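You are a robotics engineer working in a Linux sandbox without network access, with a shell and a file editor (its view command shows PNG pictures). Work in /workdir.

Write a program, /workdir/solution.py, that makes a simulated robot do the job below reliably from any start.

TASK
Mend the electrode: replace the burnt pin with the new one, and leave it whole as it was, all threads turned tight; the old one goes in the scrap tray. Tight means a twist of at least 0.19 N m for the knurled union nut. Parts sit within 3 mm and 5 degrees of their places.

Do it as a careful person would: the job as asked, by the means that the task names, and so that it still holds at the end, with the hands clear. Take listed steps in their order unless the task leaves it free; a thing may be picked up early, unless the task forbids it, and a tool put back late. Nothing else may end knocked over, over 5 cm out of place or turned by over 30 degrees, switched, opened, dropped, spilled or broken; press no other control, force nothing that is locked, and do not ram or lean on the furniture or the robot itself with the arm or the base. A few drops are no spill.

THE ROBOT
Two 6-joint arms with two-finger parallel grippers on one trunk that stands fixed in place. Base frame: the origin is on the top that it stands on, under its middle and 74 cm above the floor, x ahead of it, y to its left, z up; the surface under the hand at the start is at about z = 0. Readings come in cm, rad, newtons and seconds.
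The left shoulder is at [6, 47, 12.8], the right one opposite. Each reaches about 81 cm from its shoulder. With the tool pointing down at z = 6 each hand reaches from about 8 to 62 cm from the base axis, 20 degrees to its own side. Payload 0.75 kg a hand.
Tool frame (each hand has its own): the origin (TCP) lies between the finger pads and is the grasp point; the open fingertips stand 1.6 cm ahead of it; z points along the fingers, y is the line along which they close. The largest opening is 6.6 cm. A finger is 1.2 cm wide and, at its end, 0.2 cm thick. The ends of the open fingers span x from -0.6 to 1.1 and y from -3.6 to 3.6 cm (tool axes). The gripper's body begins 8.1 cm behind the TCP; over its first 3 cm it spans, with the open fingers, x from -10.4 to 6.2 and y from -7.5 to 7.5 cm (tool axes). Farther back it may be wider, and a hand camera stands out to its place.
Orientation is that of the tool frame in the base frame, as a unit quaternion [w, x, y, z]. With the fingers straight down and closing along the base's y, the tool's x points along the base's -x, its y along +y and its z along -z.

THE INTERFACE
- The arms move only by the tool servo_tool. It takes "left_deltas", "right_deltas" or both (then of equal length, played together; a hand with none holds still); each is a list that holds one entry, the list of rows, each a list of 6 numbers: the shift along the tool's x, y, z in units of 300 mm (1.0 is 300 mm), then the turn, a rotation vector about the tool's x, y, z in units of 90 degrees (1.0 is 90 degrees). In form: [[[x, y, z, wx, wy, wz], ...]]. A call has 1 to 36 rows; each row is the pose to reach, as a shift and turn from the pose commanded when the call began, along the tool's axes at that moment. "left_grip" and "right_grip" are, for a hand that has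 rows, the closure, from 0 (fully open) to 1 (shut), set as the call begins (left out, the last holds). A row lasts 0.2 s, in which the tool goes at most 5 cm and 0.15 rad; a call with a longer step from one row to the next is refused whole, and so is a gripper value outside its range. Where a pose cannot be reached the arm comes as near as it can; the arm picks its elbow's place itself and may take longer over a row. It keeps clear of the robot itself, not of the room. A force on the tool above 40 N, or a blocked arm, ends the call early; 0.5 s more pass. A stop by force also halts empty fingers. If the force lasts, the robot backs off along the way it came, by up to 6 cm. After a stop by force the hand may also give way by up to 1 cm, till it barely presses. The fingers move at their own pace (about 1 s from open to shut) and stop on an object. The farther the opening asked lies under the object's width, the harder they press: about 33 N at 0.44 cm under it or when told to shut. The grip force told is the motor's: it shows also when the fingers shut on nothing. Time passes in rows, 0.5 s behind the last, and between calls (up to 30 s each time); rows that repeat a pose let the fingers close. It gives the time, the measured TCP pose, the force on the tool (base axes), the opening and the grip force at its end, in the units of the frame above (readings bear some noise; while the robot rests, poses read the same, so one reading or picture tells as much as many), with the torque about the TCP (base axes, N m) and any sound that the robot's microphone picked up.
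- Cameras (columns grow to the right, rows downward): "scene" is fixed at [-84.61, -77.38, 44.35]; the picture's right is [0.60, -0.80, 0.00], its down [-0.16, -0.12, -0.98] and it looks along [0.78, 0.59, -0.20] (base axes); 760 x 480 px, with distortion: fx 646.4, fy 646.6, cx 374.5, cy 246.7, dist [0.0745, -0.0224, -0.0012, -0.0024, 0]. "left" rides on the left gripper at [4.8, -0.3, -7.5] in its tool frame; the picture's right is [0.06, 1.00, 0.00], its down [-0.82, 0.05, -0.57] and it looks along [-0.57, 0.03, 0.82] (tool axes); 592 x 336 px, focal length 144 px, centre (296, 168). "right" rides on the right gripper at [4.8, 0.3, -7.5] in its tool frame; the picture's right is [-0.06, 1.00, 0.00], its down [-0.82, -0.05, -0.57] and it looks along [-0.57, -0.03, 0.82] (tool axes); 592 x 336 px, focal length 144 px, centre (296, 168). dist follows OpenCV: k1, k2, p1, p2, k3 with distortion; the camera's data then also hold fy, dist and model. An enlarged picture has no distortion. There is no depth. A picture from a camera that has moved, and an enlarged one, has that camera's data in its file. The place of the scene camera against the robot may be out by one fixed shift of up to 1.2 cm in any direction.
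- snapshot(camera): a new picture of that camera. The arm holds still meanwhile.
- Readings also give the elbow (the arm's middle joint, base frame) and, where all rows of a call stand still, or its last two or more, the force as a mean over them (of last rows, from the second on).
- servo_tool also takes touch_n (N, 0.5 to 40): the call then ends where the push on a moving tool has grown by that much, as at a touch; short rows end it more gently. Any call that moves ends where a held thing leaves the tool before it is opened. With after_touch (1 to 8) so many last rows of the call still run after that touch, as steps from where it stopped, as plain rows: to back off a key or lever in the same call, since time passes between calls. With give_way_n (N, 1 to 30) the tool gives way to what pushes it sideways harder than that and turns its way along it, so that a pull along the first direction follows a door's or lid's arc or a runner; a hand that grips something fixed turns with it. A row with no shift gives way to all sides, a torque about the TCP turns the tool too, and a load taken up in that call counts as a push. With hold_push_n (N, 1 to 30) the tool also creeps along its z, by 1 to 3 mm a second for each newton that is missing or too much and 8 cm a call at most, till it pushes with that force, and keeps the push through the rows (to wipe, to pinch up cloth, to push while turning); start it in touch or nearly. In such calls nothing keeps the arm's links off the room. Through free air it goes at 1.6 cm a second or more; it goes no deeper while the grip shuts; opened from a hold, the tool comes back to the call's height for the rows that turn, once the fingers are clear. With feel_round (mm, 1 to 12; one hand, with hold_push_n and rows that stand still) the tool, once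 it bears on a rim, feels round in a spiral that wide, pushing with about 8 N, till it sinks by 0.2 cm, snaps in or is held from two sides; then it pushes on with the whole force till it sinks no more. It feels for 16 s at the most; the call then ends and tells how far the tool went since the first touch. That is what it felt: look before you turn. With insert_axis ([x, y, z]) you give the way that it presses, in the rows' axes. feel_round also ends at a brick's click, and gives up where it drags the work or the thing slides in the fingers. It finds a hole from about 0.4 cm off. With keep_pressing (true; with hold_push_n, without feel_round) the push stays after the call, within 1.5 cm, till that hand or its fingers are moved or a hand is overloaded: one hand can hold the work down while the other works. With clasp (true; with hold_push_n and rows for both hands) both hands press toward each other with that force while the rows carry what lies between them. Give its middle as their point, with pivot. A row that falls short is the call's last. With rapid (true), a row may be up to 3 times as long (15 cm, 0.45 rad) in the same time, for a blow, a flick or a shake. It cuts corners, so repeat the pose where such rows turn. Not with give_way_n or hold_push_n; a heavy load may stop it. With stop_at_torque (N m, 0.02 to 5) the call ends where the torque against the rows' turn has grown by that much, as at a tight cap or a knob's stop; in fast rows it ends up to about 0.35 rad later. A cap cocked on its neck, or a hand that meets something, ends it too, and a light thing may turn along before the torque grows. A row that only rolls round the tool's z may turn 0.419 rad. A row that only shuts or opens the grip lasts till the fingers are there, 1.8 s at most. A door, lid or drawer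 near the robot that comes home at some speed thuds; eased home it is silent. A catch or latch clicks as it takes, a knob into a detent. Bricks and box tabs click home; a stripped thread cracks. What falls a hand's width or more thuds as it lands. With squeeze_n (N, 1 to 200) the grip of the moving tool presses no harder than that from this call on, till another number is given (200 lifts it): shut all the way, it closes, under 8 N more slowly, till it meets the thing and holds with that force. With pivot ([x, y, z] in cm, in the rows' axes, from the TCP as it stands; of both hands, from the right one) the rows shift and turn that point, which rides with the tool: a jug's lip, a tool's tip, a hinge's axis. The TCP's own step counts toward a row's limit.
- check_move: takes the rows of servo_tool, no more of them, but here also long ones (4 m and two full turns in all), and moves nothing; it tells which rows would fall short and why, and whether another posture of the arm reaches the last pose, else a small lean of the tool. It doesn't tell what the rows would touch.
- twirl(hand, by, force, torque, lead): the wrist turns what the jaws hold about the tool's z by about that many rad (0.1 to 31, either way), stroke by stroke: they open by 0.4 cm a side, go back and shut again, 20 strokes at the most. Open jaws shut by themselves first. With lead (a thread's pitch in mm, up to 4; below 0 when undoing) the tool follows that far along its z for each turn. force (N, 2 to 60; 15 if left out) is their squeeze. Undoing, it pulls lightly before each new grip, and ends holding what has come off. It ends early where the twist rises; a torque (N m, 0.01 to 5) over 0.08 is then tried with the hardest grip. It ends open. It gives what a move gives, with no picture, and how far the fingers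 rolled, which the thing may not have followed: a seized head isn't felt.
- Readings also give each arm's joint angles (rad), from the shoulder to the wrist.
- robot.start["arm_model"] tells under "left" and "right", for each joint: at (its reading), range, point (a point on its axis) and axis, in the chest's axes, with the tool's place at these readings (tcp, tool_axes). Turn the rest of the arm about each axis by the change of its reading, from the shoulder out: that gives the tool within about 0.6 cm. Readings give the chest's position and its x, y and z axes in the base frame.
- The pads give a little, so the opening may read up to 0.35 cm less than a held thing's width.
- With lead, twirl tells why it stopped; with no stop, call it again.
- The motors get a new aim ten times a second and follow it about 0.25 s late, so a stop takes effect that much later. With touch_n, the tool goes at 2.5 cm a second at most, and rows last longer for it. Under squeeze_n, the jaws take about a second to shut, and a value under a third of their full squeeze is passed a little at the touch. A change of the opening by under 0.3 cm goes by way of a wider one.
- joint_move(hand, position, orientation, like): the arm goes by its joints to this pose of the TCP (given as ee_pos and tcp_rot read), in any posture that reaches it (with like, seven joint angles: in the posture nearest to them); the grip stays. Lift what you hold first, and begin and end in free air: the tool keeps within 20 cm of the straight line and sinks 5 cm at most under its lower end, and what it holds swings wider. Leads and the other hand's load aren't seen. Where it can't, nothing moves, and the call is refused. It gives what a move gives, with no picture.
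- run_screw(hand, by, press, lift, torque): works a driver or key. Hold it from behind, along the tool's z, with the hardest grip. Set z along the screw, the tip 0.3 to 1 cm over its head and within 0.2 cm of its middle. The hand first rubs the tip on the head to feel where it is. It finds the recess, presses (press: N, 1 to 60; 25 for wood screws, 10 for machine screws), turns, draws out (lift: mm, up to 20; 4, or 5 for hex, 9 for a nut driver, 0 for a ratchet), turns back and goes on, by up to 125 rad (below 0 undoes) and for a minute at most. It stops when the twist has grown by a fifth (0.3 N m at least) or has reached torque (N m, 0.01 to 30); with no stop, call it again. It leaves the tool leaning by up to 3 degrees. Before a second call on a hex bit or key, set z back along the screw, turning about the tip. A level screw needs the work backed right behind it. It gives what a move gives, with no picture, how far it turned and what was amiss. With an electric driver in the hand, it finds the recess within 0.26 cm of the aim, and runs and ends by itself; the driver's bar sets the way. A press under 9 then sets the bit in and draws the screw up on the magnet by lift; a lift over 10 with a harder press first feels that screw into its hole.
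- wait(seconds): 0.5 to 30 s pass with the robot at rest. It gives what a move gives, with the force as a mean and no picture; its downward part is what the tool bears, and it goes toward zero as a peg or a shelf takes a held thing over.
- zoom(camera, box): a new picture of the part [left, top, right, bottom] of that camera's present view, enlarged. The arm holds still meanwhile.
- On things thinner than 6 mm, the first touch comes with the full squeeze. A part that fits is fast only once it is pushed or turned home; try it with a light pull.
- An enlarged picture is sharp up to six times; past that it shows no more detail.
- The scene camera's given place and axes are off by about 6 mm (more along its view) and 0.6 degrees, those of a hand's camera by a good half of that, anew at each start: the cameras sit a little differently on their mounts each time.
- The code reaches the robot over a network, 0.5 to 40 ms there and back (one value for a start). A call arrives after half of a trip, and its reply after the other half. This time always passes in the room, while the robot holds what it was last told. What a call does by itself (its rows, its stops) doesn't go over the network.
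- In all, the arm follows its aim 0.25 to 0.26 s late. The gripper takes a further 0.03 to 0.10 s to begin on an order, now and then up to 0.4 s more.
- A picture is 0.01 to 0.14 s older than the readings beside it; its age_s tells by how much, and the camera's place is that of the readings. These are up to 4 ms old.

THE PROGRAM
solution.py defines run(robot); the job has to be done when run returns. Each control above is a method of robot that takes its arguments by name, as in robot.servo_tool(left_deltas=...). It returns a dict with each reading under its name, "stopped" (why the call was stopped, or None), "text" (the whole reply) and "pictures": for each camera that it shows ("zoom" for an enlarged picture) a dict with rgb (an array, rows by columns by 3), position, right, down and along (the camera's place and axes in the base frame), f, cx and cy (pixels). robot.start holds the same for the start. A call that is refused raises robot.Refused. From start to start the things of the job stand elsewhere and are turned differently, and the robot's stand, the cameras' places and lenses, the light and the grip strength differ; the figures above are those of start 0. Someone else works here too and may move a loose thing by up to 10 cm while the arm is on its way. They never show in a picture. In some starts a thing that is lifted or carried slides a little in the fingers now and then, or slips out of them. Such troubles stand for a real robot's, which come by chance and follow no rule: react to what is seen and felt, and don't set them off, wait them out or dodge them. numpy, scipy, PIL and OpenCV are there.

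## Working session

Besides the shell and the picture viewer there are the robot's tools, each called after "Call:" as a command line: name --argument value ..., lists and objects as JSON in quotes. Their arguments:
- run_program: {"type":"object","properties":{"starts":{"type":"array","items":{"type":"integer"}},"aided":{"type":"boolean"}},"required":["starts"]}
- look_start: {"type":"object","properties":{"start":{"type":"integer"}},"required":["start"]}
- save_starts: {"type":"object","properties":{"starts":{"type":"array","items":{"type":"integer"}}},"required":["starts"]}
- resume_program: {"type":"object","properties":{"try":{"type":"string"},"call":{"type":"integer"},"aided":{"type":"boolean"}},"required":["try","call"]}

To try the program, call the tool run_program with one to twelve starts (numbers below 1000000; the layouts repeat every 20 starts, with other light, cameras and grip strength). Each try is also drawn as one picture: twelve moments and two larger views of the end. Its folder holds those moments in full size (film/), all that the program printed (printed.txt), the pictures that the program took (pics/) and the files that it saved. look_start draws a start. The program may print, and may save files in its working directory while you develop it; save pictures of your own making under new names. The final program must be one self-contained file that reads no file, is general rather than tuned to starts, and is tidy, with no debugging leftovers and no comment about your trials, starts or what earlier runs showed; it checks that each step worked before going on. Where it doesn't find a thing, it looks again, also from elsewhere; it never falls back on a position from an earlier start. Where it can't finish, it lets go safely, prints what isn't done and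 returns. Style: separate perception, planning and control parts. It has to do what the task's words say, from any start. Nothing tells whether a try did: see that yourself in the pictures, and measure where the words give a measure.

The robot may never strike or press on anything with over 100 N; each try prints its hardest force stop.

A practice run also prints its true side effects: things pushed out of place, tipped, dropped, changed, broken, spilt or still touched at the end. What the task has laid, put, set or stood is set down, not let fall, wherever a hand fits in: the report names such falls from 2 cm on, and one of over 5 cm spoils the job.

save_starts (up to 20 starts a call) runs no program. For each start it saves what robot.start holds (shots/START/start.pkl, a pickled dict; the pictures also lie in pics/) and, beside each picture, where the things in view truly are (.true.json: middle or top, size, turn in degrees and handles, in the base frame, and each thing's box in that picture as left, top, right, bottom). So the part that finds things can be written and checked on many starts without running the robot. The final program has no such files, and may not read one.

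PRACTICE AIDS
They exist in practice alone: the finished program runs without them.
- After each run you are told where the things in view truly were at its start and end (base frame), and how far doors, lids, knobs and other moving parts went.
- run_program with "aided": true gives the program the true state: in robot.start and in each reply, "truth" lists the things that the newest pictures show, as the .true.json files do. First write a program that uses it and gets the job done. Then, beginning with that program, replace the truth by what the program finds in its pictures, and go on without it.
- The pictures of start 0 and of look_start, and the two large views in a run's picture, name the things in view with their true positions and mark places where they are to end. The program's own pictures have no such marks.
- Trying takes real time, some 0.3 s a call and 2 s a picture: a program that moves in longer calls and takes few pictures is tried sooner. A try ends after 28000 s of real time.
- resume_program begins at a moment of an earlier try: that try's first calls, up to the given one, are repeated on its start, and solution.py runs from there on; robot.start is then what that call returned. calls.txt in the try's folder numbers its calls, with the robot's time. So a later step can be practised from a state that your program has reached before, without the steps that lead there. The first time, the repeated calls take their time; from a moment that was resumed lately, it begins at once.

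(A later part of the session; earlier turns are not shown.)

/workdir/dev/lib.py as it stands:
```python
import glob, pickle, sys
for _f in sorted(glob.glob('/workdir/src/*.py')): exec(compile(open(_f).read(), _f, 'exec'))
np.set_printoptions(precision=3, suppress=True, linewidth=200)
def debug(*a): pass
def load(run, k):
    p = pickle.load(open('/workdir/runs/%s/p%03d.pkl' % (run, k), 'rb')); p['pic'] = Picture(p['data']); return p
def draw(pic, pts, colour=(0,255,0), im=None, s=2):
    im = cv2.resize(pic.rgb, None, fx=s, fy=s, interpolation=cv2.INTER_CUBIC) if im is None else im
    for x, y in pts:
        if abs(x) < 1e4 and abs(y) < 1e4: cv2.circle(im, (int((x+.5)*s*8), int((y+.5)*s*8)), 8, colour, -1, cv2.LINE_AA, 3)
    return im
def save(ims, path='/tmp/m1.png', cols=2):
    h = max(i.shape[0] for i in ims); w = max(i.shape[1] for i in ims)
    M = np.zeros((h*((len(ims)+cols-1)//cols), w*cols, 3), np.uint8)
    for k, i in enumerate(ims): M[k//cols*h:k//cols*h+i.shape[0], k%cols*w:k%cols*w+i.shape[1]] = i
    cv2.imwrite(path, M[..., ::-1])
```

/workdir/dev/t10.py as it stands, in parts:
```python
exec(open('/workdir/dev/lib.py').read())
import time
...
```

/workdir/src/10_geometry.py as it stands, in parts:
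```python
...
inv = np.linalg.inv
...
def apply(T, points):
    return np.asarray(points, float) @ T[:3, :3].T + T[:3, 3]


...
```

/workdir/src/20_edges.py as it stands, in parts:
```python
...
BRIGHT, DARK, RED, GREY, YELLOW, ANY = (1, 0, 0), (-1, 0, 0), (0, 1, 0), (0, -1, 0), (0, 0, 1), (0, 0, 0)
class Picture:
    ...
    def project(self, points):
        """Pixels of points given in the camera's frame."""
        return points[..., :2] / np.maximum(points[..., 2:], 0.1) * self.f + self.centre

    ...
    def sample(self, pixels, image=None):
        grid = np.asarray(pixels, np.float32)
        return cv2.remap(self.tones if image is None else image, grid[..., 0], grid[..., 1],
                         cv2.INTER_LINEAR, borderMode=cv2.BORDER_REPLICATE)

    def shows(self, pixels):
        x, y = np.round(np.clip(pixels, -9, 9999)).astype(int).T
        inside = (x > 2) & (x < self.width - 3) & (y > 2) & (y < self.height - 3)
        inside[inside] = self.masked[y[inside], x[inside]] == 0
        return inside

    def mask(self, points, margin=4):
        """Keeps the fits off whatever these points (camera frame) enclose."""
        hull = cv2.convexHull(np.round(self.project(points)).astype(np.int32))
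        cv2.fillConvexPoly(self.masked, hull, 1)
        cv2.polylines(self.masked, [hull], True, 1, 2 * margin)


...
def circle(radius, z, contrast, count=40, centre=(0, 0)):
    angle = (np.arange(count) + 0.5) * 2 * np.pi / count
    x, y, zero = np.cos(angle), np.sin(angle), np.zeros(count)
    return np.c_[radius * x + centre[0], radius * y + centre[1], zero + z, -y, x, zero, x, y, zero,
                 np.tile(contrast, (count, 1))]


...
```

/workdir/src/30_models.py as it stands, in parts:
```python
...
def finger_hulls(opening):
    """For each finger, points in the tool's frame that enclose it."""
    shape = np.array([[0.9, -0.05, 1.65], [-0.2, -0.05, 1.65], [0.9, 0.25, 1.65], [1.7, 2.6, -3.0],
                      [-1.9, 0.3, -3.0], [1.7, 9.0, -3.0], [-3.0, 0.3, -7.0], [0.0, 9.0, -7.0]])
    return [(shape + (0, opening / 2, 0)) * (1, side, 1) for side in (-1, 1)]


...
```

Call:
run_program --starts '[30,31,32,33,34,35,36,37,38,39]' --aided true

```text
start 30: the program ran to its end; ended at 65 s after 48 calls; force stops 0; side effects: none; picture: runs/013_start30/film.png
truly, at the start (base frame, cm): new pin middle [24.4, -2.4, 2.9], turned -67.0 degrees; electrode head middle [18.0, -10.0, 8.4], turned -90.0 degrees; knurled union nut middle [18.0, -10.0, 7.7], turned -90.0 degrees; burnt pin middle [18.0, -10.0, 8.4], turned -90.0 degrees; scrap tray top [18.5, 12.5, 0.4], turned -87.0 degrees; leaflet middle [44.2, -3.2, 13.3], turned -105.0 degrees; scrap tray middle [18.5, 12.5, 1.5], turned -87.0 degrees; pin stand middle [17.5, -26.5, 1.0], turned -90.0 degrees
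truly, at the end (base frame, cm): new pin middle [24.6, -2.2, 2.9], turned -67.0 degrees; electrode head middle [18.0, -10.0, 8.4], turned -90.0 degrees; knurled union nut middle [18.0, -10.0, 7.7], turned -90.0 degrees; burnt pin middle [18.0, -10.0, 8.4], turned -90.0 degrees; scrap tray top [18.5, 12.5, 0.4], turned -87.0 degrees; leaflet middle [44.2, -3.2, 13.3], turned -105.0 degrees; scrap tray middle [18.5, 12.5, 1.5], turned -87.0 degrees; pin stand middle [17.5, -26.5, 1.0], turned -90.0 degrees

start 31: the program ran to its end; ended at 68 s after 49 calls; force stops 0; side effects: none; picture: runs/013_start31/film.png
truly, at the start (base frame, cm): new pin middle [17.2, -23.5, 2.9], turned -100.0 degrees; electrode head middle [13.0, 0.0, 8.4], turned -90.0 degrees; knurled union nut middle [13.0, 0.0, 7.7], turned -90.0 degrees; burnt pin middle [13.0, 0.0, 8.4], turned -90.0 degrees; scrap tray top [13.5, 22.5, 0.4], turned -87.0 degrees; leaflet middle [38.1, 12.8, 13.3], turned -95.0 degrees; pin stand middle [12.5, -16.5, 1.0], turned -90.0 degrees; scrap tray middle [13.5, 22.5, 1.5], turned -87.0 degrees
truly, at the end (base frame, cm): new pin middle [17.3, -23.4, 2.9], turned -102.0 degrees; electrode head middle [13.0, 0.0, 8.4], turned -90.0 degrees; knurled union nut middle [13.0, 0.0, 7.7], turned -90.0 degrees; burnt pin middle [13.0, 0.0, 8.4], turned -90.0 degrees; scrap tray top [13.5, 22.5, 0.4], turned -87.0 degrees; pin stand middle [12.5, -16.5, 1.0], turned -90.0 degrees; scrap tray middle [13.5, 22.5, 1.5], turned -87.0 degrees; leaflet middle [38.1, 12.8, 13.3], turned -95.0 degrees

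start 32: the program ran to its end; ended at 68 s after 48 calls; force stops 0; side effects: none; picture: runs/013_start32/film.png
truly, at the start (base frame, cm): new pin middle [8.0, -26.1, 2.9], turned 164.0 degrees; electrode head middle [23.0, 0.0, 8.4], turned -90.0 degrees; knurled union nut middle [23.0, 0.0, 7.7], turned -90.0 degrees; burnt pin middle [23.0, 0.0, 8.4], turned -90.0 degrees; scrap tray top [23.5, 22.5, 0.4], turned -87.0 degrees; leaflet middle [47.7, -12.4, 13.3], turned -82.0 degrees; pin stand middle [22.5, -16.5, 1.0], turned -90.0 degrees; scrap tray middle [23.5, 22.5, 1.5], turned -87.0 degrees
truly, at the end (base frame, cm): new pin middle [7.9, -26.0, 2.9], turned 164.0 degrees; electrode head middle [23.0, 0.0, 8.4], turned -90.0 degrees; knurled union nut middle [23.0, 0.0, 7.7], turned -90.0 degrees; burnt pin middle [23.0, 0.0, 8.4], turned -90.0 degrees; scrap tray top [23.5, 22.5, 0.4], turned -87.0 degrees; pin stand middle [22.5, -16.5, 1.0], turned -90.0 degrees; scrap tray middle [23.5, 22.5, 1.5], turned -87.0 degrees; leaflet middle [47.7, -12.4, 13.3], turned -82.0 degrees

start 33: the program ran to its end; ended at 74 s after 52 calls; force stops 0; side effects: none; picture: runs/013_start33/film.png
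truly, at the start (base frame, cm): new pin middle [0.5, -21.2, 2.9], turned 60.0 degrees; electrode head middle [13.0, -10.0, 8.4], turned -90.0 degrees; knurled union nut middle [13.0, -10.0, 7.7], turned -90.0 degrees; burnt pin middle [13.0, -10.0, 8.4], turned -90.0 degrees; scrap tray top [13.5, 12.5, 0.4], turned -87.0 degrees; leaflet middle [44.1, -16.2, 13.3], turned -80.0 degrees; pin stand middle [12.5, -26.5, 1.0], turned -90.0 degrees
truly, at the end (base frame, cm): new pin middle [0.4, -20.8, 2.9], turned 60.0 degrees; electrode head middle [13.0, -10.0, 8.4], turned -90.0 degrees; knurled union nut middle [13.0, -10.0, 7.7], turned -90.0 degrees; burnt pin middle [13.0, -10.0, 8.4], turned -90.0 degrees; scrap tray top [13.5, 12.5, 0.4], turned -87.0 degrees; pin stand middle [12.5, -26.5, 1.0], turned -90.0 degrees; scrap tray middle [13.5, 12.5, 1.5], turned -87.0 degrees; leaflet middle [44.1, -16.2, 13.3], turned -80.0 degrees

start 34: the program crashed; ended at 54 s after 40 calls; force stops 0; side effects: nutw pin is still touched; picture: runs/013_start34/film.png
truly, at the start (base frame, cm): new pin middle [6.1, 8.6, 2.9], turned 3.0 degrees; electrode head middle [13.0, 0.0, 8.4], turned -90.0 degrees; knurled union nut middle [13.0, 0.0, 7.7], turned -90.0 degrees; burnt pin middle [13.0, 0.0, 8.4], turned -90.0 degrees; scrap tray middle [13.5, 22.5, 1.5], turned -87.0 degrees
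truly, at the end (base frame, cm): new pin middle [6.3, 8.2, 12.1], turned 3.0 degrees; electrode head middle [13.0, 0.0, 8.4], turned -90.0 degrees; knurled union nut middle [13.0, 0.0, 7.7], turned -90.0 degrees; burnt pin middle [13.0, 0.0, 8.4], turned -90.0 degrees; scrap tray middle [13.5, 22.5, 1.5], turned -87.0 degrees; pin stand middle [12.5, -16.5, 1.0], turned -90.0 degrees; leaflet middle [47.1, -10.6, 13.3], turned -79.0 degrees
Traceback (most recent call last):
  File "solution.py", line 777, in run
    a.travel(at(17,h,.2,xy)); a.travel(at(17,80,.2,(0,-2))); a.picture(apply(a.pose(),(0,0,1.5)),5); tell(link,P); state(a); a.travel(at(17,h,.2,xy))
    ~~~~~~~~^^^^^^^^^^^^^^^^
  File "solution.py", line 601, in travel
    aims = self.line(self.joints_for(T) - self.sag, step)
                     ~~~~~~~~~~~~~~~^^^
  File "solution.py", line 564, in joints_for
    raise Trouble(f"the {self.side} arm does not reach {np.round(T[:3, 3])}")
<run_path>.Trouble: the right arm does not reach [-7.  9. 17.]

start 35: the program ran to its end; ended at 64 s after 48 calls; force stops 0; side effects: none; picture: runs/013_start35/film.png
truly, at the start (base frame, cm): new pin middle [22.8, -15.7, 2.9], turned -69.0 degrees; electrode head middle [13.0, -10.0, 8.4], turned -90.0 degrees; knurled union nut middle [13.0, -10.0, 7.7], turned -90.0 degrees; burnt pin middle [13.0, -10.0, 8.4], turned -90.0 degrees; pin stand middle [12.5, -26.5, 1.0], turned -90.0 degrees; leaflet middle [45.8, -6.7, 13.3], turned -101.0 degrees
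truly, at the end (base frame, cm): new pin middle [22.7, -15.5, 2.9], turned -69.0 degrees; electrode head middle [13.0, -10.0, 8.4], turned -90.0 degrees; knurled union nut middle [13.0, -10.0, 7.7], turned -90.0 degrees; burnt pin middle [13.0, -10.0, 8.4], turned -90.0 degrees; pin stand middle [12.5, -26.5, 1.0], turned -90.0 degrees; leaflet middle [45.8, -6.7, 13.3], turned -101.0 degrees; scrap tray middle [13.5, 12.5, 1.5], turned -87.0 degrees

start 36: the program ran to its end; ended at 66 s after 48 calls; force stops 0; side effects: none; picture: runs/013_start36/film.png
truly, at the start (base frame, cm): new pin middle [16.7, -21.4, 2.9], turned -110.0 degrees; electrode head middle [23.0, 0.0, 8.4], turned -90.0 degrees; knurled union nut middle [23.0, 0.0, 7.7], turned -90.0 degrees; burnt pin middle [23.0, 0.0, 8.4], turned -90.0 degrees; scrap tray top [23.5, 22.5, 0.4], turned -87.0 degrees; pin stand middle [22.5, -16.5, 1.0], turned -90.0 degrees; leaflet middle [46.8, 1.9, 13.3], turned -98.0 degrees; scrap tray middle [23.5, 22.5, 1.5], turned -87.0 degrees
truly, at the end (base frame, cm): new pin middle [16.8, -21.2, 2.9], turned -93.0 degrees; electrode head middle [23.0, 0.0, 8.4], turned -90.0 degrees; knurled union nut middle [23.0, 0.0, 7.7], turned -90.0 degrees; burnt pin middle [23.0, 0.0, 8.4], turned -90.0 degrees; scrap tray top [23.5, 22.5, 0.4], turned -87.0 degrees; pin stand middle [22.5, -16.5, 1.0], turned -90.0 degrees; scrap tray middle [23.5, 22.5, 1.5], turned -87.0 degrees; leaflet middle [46.8, 1.9, 13.3], turned -98.0 degrees

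start 37: the program ran to its end; ended at 67 s after 48 calls; force stops 0; side effects: none; picture: runs/013_start37/film.png
truly, at the start (base frame, cm): new pin middle [21.6, -35.2, 2.9], turned -66.0 degrees; electrode head middle [23.0, -10.0, 8.4], turned -90.0 degrees; knurled union nut middle [23.0, -10.0, 7.7], turned -90.0 degrees; burnt pin middle [23.0, -10.0, 8.4], turned -90.0 degrees; scrap tray top [23.5, 12.5, 0.4], turned -87.0 degrees; pin stand middle [22.5, -26.5, 1.0], turned -90.0 degrees; leaflet middle [48.4, -11.4, 13.3], turned -69.0 degrees
truly, at the end (base frame, cm): new pin middle [21.8, -35.1, 2.9], turned -66.0 degrees; electrode head middle [23.0, -10.0, 8.4], turned -90.0 degrees; knurled union nut middle [23.0, -10.0, 7.7], turned -90.0 degrees; burnt pin middle [23.0, -10.0, 8.4], turned -90.0 degrees; scrap tray top [23.5, 12.5, 0.4], turned -87.0 degrees; pin stand middle [22.5, -26.5, 1.0], turned -90.0 degrees; leaflet middle [48.4, -11.4, 13.3], turned -69.0 degrees; scrap tray middle [23.5, 12.5, 1.5], turned -87.0 degrees

start 38: the program ran to its end; ended at 70 s after 49 calls; force stops 0; side effects: none; picture: runs/013_start38/film.png
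truly, at the start (base frame, cm): new pin middle [19.6, -0.1, 2.9], turned -140.0 degrees; electrode head middle [13.0, -10.0, 8.4], turned -90.0 degrees; knurled union nut middle [13.0, -10.0, 7.7], turned -90.0 degrees; burnt pin middle [13.0, -10.0, 8.4], turned -90.0 degrees; scrap tray top [13.5, 12.5, 0.4], turned -87.0 degrees; leaflet middle [44.3, -14.1, 13.3], turned -92.0 degrees; scrap tray middle [13.5, 12.5, 1.5], turned -87.0 degrees; pin stand middle [12.5, -26.5, 1.0], turned -90.0 degrees
truly, at the end (base frame, cm): new pin middle [19.6, 0.1, 2.9], turned -140.0 degrees; electrode head middle [13.0, -10.0, 8.4], turned -90.0 degrees; knurled union nut middle [13.0, -10.0, 7.7], turned -90.0 degrees; burnt pin middle [13.0, -10.0, 8.4], turned -90.0 degrees; scrap tray top [13.5, 12.5, 0.4], turned -87.0 degrees; scrap tray middle [13.5, 12.5, 1.5], turned -87.0 degrees; leaflet middle [44.3, -14.1, 13.3], turned -92.0 degrees; pin stand middle [12.5, -26.5, 1.0], turned -90.0 degrees

start 39: the program ran to its end; ended at 67 s after 48 calls; force stops 0; side effects: none; picture: runs/013_start39/film.png
truly, at the start (base frame, cm): new pin middle [12.6, -20.3, 2.9], turned -71.0 degrees; electrode head middle [28.0, -5.0, 8.4], turned -90.0 degrees; knurled union nut middle [28.0, -5.0, 7.7], turned -90.0 degrees; burnt pin middle [28.0, -5.0, 8.4], turned -90.0 degrees; scrap tray top [28.5, 17.5, 0.4], turned -87.0 degrees; pin stand middle [27.5, -21.5, 1.0], turned -90.0 degrees; leaflet middle [52.3, -14.3, 13.3], turned -85.0 degrees; scrap tray middle [28.5, 17.5, 1.5], turned -87.0 degrees
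truly, at the end (base frame, cm): new pin middle [12.6, -20.3, 2.9], turned -71.0 degrees; electrode head middle [28.0, -5.0, 8.4], turned -90.0 degrees; knurled union nut middle [28.0, -5.0, 7.7], turned -90.0 degrees; burnt pin middle [28.0, -5.0, 8.4], turned -90.0 degrees; scrap tray top [28.5, 17.5, 0.4], turned -87.0 degrees; pin stand middle [27.5, -21.5, 1.0], turned -90.0 degrees; scrap tray middle [28.5, 17.5, 1.5], turned -87.0 degrees; leaflet middle [52.3, -14.3, 13.3], turned -85.0 degrees
```

```bash
cd /workdir; for d in runs/01[23]_start*; do echo $d $(grep -E "^welder" $d/out.txt | cut -d' ' -f2 | tr '\n' ' ') "|" $(grep -E "^fingers" $d/out.txt | cut -d' ' -f2) "|" $(grep ^fit $d/out.txt| tr '\n' ' ') $(grep -c "servo_tool\]" $d/out.txt) $(grep "truth new" $d/out.txt | tail -3 | head -2| awk -F'], ' '{print $2}' | cut -d, -f2,3 | tr '\n' ' '); done
```

```text
runs/012_start20 0.966 0.947 0.961 0.96 0.929 | 0.621 | fit [10.28 -8.74 0.12] 0.758 72 fit [10.29 -8.75 0.18] 0.777 73 0 1, [9.1 0, [12.7
runs/012_start21 0.979 0.938 0.935 0.944 0.93 | 1.0 | fit [ 9.19 -13.77 0.13] 0.763 71 fit [ 9.2 -13.78 0.17] 0.806 75 0 1, [9.1 0, [12.4
runs/012_start22 0.99 0.926 0.995 0.954 0.964 | 1.0 | fit [9.58 1.63 0.06] 0.785 73 fit [9.53 1.66 0.09] 0.837 77 0 2, [8.7 1, [12.4
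runs/012_start23 0.974 0.951 0.952 0.944 0.981 | 1.0 | fit [ 0.19 -23.53 0.08] 0.779 74 fit [ 0.2 -23.48 0.1 ] 0.809 76 0 1, [9.0 1, [12.1
runs/012_start24 0.984 0.912 0.967 0.948 0.971 | 1.0 | fit [ -9.07 -16.74 0.12] 0.774 72 fit [ -9.06 -16.75 0.15] 0.796 74 0 1, [9.2 0, [12.2
runs/012_start25 0.99 0.931 0.948 0.974 0.951 | 1.0 | fit [ -6.29 -12.34 0.09] 0.777 73 fit [ -6.27 -12.35 0.08] 0.811 77 0 1, [9.1 1, [12.2
runs/012_start26 0.974 0.942 0.965 0.959 0.94 | 1.0 | fit [ 8.49 -12.59 0.08] 0.763 71 fit [ 8.46 -12.56 0.08] 0.819 77 0 1, [9.0 1, [12.4
runs/012_start27 0.989 0.969 0.986 0.969 0.957 | 1.0 | fit [ 4.38 -19.53 0.1 ] 0.832 79 fit [ 4.34 -19.57 0.12] 0.851 80 0 1, [8.9 0, [12.2
runs/012_start28 0.995 0.932 0.97 0.964 0.921 | 1.0 | fit [-11.48 5.94 0.1 ] 0.763 71 fit [-11.5 5.97 0.14] 0.817 76 0 1, [8.5 0, [12.3
runs/012_start29 0.974 0.966 0.957 0.969 0.906 | 0.971 | fit [-15.46 -6.69 0.15] 0.777 73 fit [-15.44 -6.67 0.16] 0.806 75 0 1, [8.8 0, [12.2
runs/013_start30 0.995 0.932 0.961 0.954 0.928 | 1.0 | fit [6.42 7.66 0.09] 0.766 72 fit [6.4 7.65 0.13] 0.798 75 0 2, [8.6 1, [12.5
runs/013_start31 0.946 0.942 0.967 0.938 0.962 | 1.0 | fit [ 4.11 -23.48 0.07] 0.779 74 fit [ 4.11 -23.48 0.08] 0.809 76 0 1, [9.0 0, [12.3
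runs/013_start32 0.989 0.951 0.967 0.948 0.899 | 0.985 | fit [-14.76 -26.15 0.13] 0.728 67 fit [-14.78 -26.16 0.18] 0.809 76 0 1, [9.2 1, [12.0
runs/013_start33 0.985 0.932 0.927 0.954 0.956 | 1.0 | fit [-12.46 -11.14 0.03] 0.758 72 fit [-12.38 -11.13 0.06] 0.774 72 0 1, [9.1 0, [11.9
runs/013_start34 0.957 0.898 0.953 0.918 0.936 | 1.0 | fit [-6.84 8.59 0.12] 0.798 75 fit [-6.84 8.61 0.14] 0.83 78 0 0, [0.0 0, [0.0
runs/013_start35 1.0 0.932 0.934 0.959 0.95 | 1.0 | fit [ 9.84 -5.74 0.12] 0.774 72 fit [ 9.8 -5.73 0.12] 0.817 76 0 1, [8.9 1, [12.1
runs/013_start36 0.969 0.938 0.963 0.98 0.968 | 1.0 | fit [ -6.21 -21.53 0.06] 0.768 73 fit [ -6.16 -21.52 0.08] 0.809 76 0 1, [9.1 1, [12.4
runs/013_start37 0.989 0.941 0.956 0.954 0.944 | 1.0 | fit [ -0.88 -25.2 0.09] 0.796 74 fit [ -0.86 -25.22 0.14] 0.817 76 0 1, [9.0 1, [12.0
runs/013_start38 1.0 0.957 0.957 0.974 0.951 | 1.0 | fit [6.61 9.79 0.08] 0.789 75 fit [6.61 9.82 0.11] 0.83 78 0 1, [8.7 1, [12.5
runs/013_start39 0.968 0.927 0.961 0.949 0.955 | 1.0 | fit [-15.3 -15.4 0.07] 0.731 68 fit [-15.26 -15.39 0.07] 0.809 76 0 1, [9.0 1, [12.3
```

```bash
cd /workdir
cat > dev/t11.py <<'E'
exec(open('/workdir/dev/lib.py').read())
ims=[]
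for run in sorted(glob.glob('/workdir/runs/01[23]_start*')):
    p=load(run.split('/')[-1],int(sys.argv[1])); im=cv2.resize(p['pic'].rgb,None,fx=.82,fy=.82,interpolation=cv2.INTER_AREA).copy(); cv2.putText(im,run[-2:],(2,14),0,.5,(255,255,0),1); ims.append(im)
save(ims,cols=4)
E
python3 dev/t11.py 1
```

```text
(no output)
```

View /tmp/m1.png

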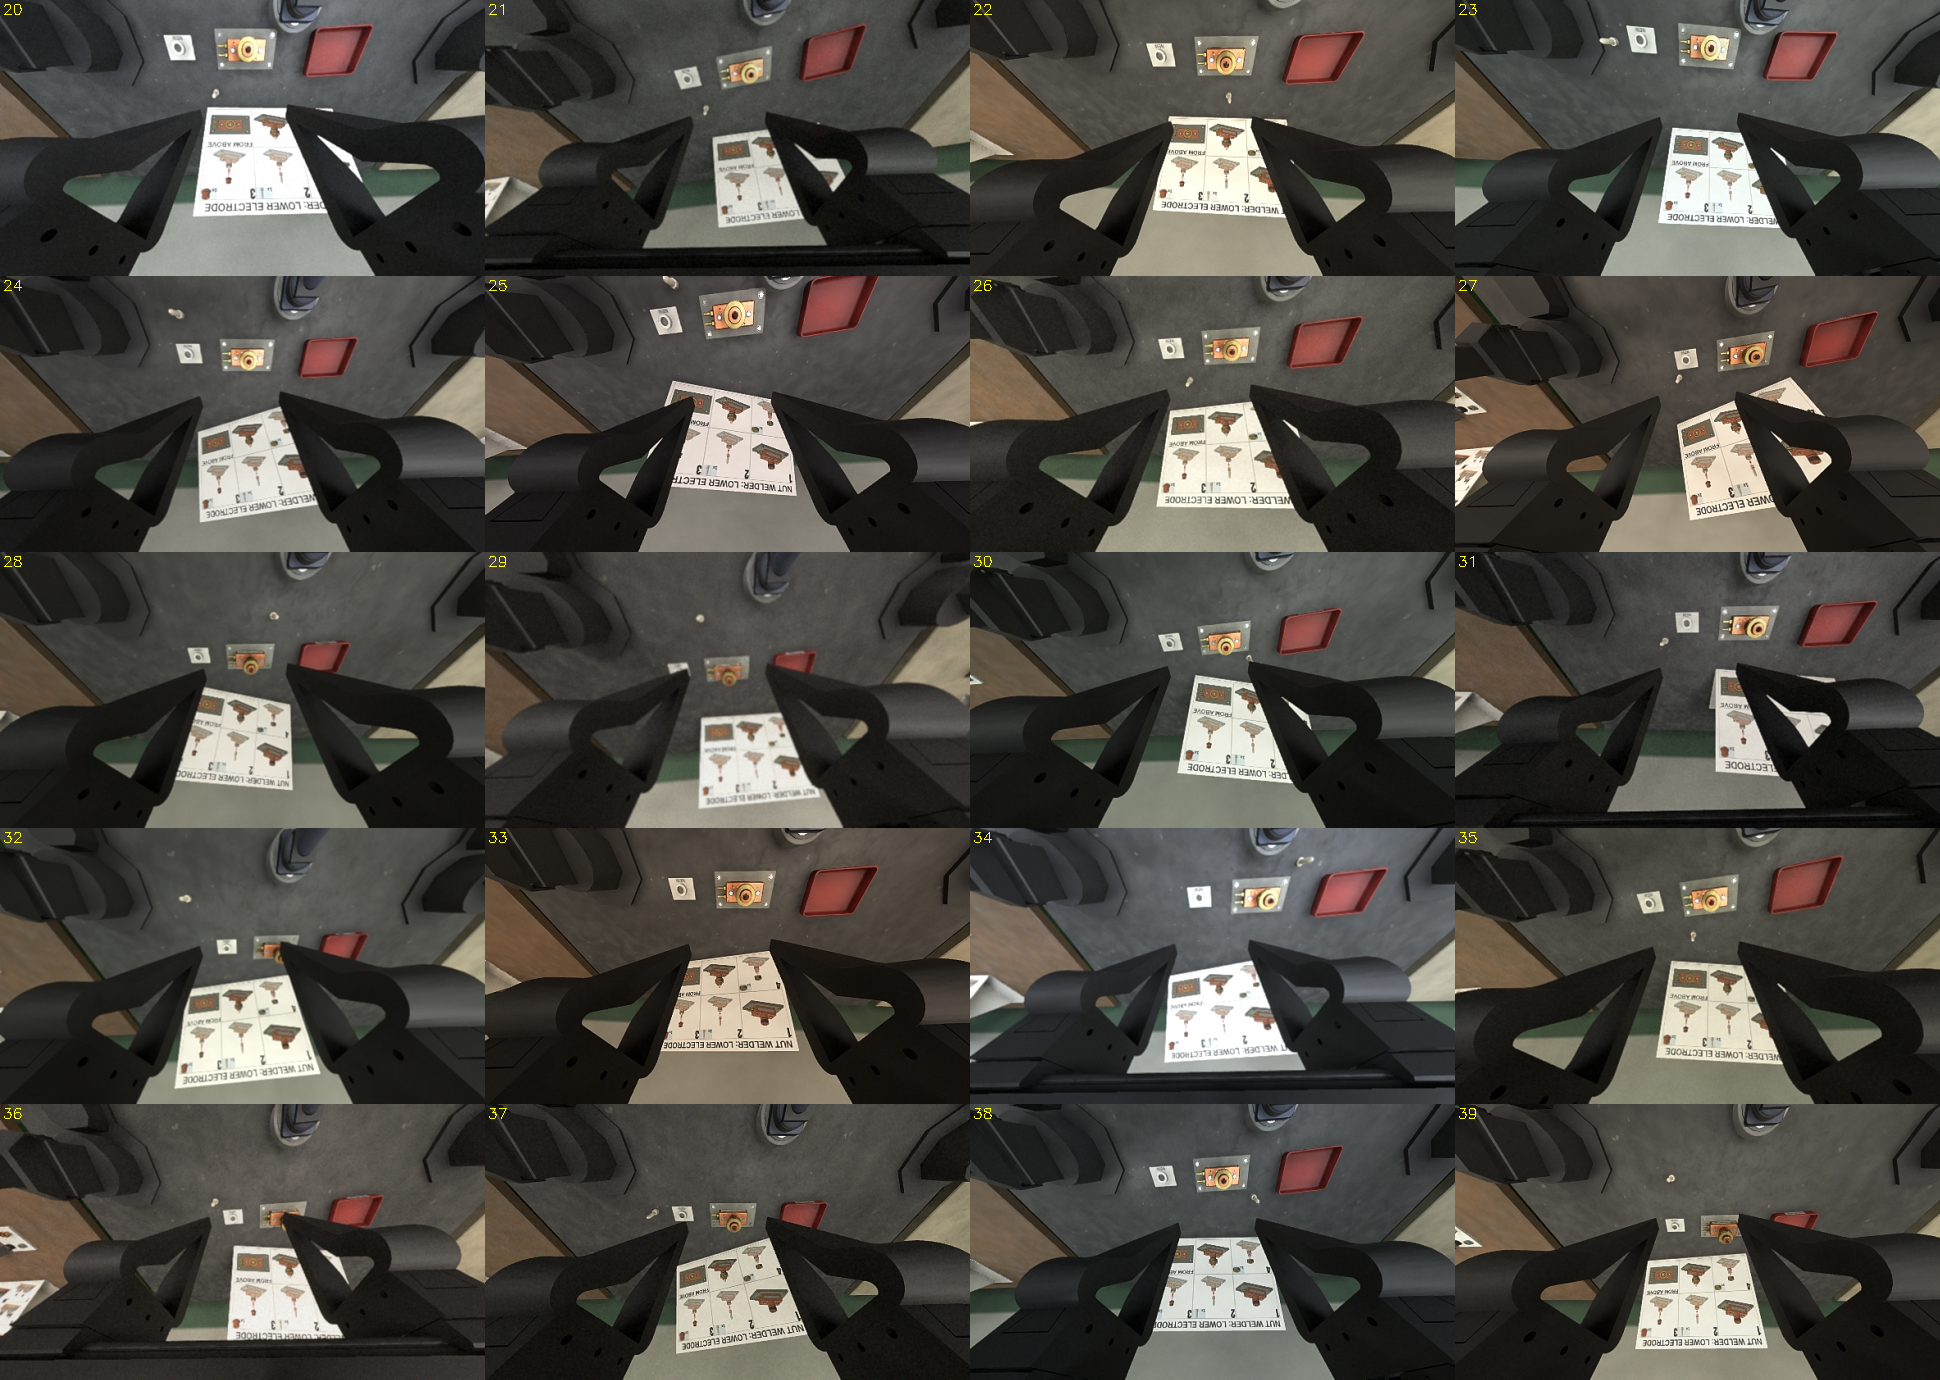

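```bash
cd /workdir; cat > dev/t12.py <<'E'
exec(open('/workdir/dev/lib.py').read())
from collections import defaultdict
S=defaultdict(list); rng=np.random.default_rng(0)
def mask_f(p):
    for h in finger_hulls(p['opening']): p['pic'].mask(apply(inv(p['mount']),h),2)
def tr(p,n):
    for t in p['truth']:
        if t['name']==n and 'centre' in t: return np.array(t['centre'])
for run in sorted(glob.glob('/workdir/runs/01[23]_start*')):
    run=run.split('/')[-1]; c=tr(load(run,2),'knurled union nut')*(1,1,0); row=[]
    for k in range(4,18):
        try: p=load(run,k)
        except FileNotFoundError: break
        pic=p['pic']; mask_f(p); T=inv(p['camera'])
        def smp(P):
            Q=apply(T,P); px=pic.project(Q); px=px[pic.shows(px)&(Q[:,2]>1)]
            return pic.sample(px[None])[0] if len(px) else np.zeros((0,3))
        g=np.c_[rng.uniform(-14,14,3000),rng.uniform(-30,15,3000),np.zeros(3000)]; g=g[(abs(g[:,0])>6)|(abs(g[:,1])>9)]
        tab=smp(g)
        if len(tab)<20: continue
        m=np.median(tab,0); row.append(m)
        if k in (7,11,12): S['table'].append(tab-m); S['tray'].append(smp(np.c_[rng.uniform(-3,4,60),rng.uniform(18,27,60),np.full(60,1.5)])-m)
        if k<12:
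            S['brass'].append(smp(circle(1.7,8.6,ANY)[:,:3])-m); S['head'].append(smp(circle(.95,9.7,ANY)[:,:3])-m); S['plate'].append(smp(np.array([[x,y,1] for x in (-3.6,3.6) for y in (-4,-2,0,2,4)]))-m)
            S['block'].append(smp(np.array([[x,y,4] for x in (-1.5,1.5) for y in (-4,-3.5)]))-m)
        pin=tr(p,'new pin')
        if pin is not None and pin[2]<3 and k>=12 and pic.f>300: S['pin'].append(smp(np.array([(pin-c)*(1,1,0)+(0,0,z) for z in np.linspace(.5,5,10)]))-m)
    row=np.array(row); print(run,np.exp(np.median(row[:,0]))-12,np.median(row,0)[1:],np.ptp(row,axis=0))
for k,v in S.items():
    v=np.vstack(v); print(k,len(v)); print(np.percentile(v,[1,5,25,50,75,95,99],axis=0).T)
E
python3 dev/t12.py
```

```text
012_start20 73.49099 [-0.052 -0.021] [0.28  0.007 0.005]
012_start21 65.78411 [-0.026  0.033] [0.194 0.008 0.007]
012_start22 64.725296 [0.064 0.078] [0.314 0.006 0.01 ]
012_start23 85.33934 [-0.069  0.022] [0.195 0.007 0.006]
012_start24 72.79924 [-0.     0.017] [0.44  0.007 0.003]
012_start25 67.64322 [0.067 0.014] [0.345 0.005 0.007]
012_start26 74.52979 [0.03  0.076] [0.376 0.009 0.006]
012_start27 65.26186 [0.136 0.089] [0.273 0.007 0.01 ]
012_start28 64.85837 [-0.004  0.051] [0.248 0.006 0.006]
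012_start29 75.410706 [0.049 0.046] [0.24  0.008 0.006]
013_start30 67.437416 [-0.058  0.041] [0.471 0.004 0.01 ]
013_start31 71.21509 [0.005 0.021] [0.216 0.009 0.007]
013_start32 69.39773 [-0.02   0.055] [0.274 0.006 0.004]
013_start33 65.4643 [0.166 0.111] [0.351 0.005 0.005]
013_start34 91.79729 [-0.074 -0.034] [0.185 0.004 0.007]
013_start35 63.051064 [0.014 0.092] [0.303 0.007 0.006]
013_start36 76.796585 [0.092 0.066] [0.364 0.009 0.007]
013_start37 64.74824 [0.022 0.069] [0.305 0.011 0.008]
013_start38 61.335648 [-0.078  0.   ] [0.36  0.008 0.01 ]
013_start39 63.81005 [0.049 0.076] [0.306 0.009 0.006]
brass 6400
[[-0.183  0.053  0.258  0.416  0.582  0.809  0.908]
 [ 0.121  0.17   0.193  0.208  0.225  0.324  0.59 ]
 [ 0.339  0.378  0.405  0.417  0.427  0.44   0.454]]
head 6400
[[-0.435 -0.215  0.087  0.241  0.41   0.628  0.721]
 [ 0.441  0.699  0.825  0.866  0.896  0.923  0.942]
 [ 0.253  0.299  0.327  0.341  0.353  0.378  0.42 ]]
plate 1600
[[ 0.095  0.191  0.286  0.353  0.433  0.55   0.614]
 [-0.024 -0.015 -0.003  0.004  0.016  0.246  0.78 ]
 [ 0.029  0.035  0.042  0.048  0.055  0.405  0.432]]
block 640
[[0.13  0.218 0.515 0.628 0.722 0.909 0.955]
 [0.082 0.311 0.699 0.814 0.859 0.909 0.927]
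 [0.145 0.198 0.293 0.341 0.353 0.366 0.373]]
table 92383
[[-0.558 -0.195 -0.058  0.     0.062  0.339  0.92 ]
 [-0.05  -0.026 -0.009  0.     0.009  0.026  0.046]
 [-0.033 -0.016 -0.006  0.     0.006  0.023  0.044]]
tray 2998
[[-0.034  0.027  0.109  0.163  0.218  0.308  0.348]
 [ 0.873  0.955  1.069  1.17   1.256  1.358  1.411]
 [-0.008  0.001  0.012  0.019  0.027  0.038  0.046]]
pin 800
[[0.076 0.151 0.362 0.511 0.645 0.797 0.883]
 [0.046 0.056 0.068 0.076 0.085 0.097 0.105]
 [0.087 0.092 0.107 0.116 0.124 0.133 0.137]]
```

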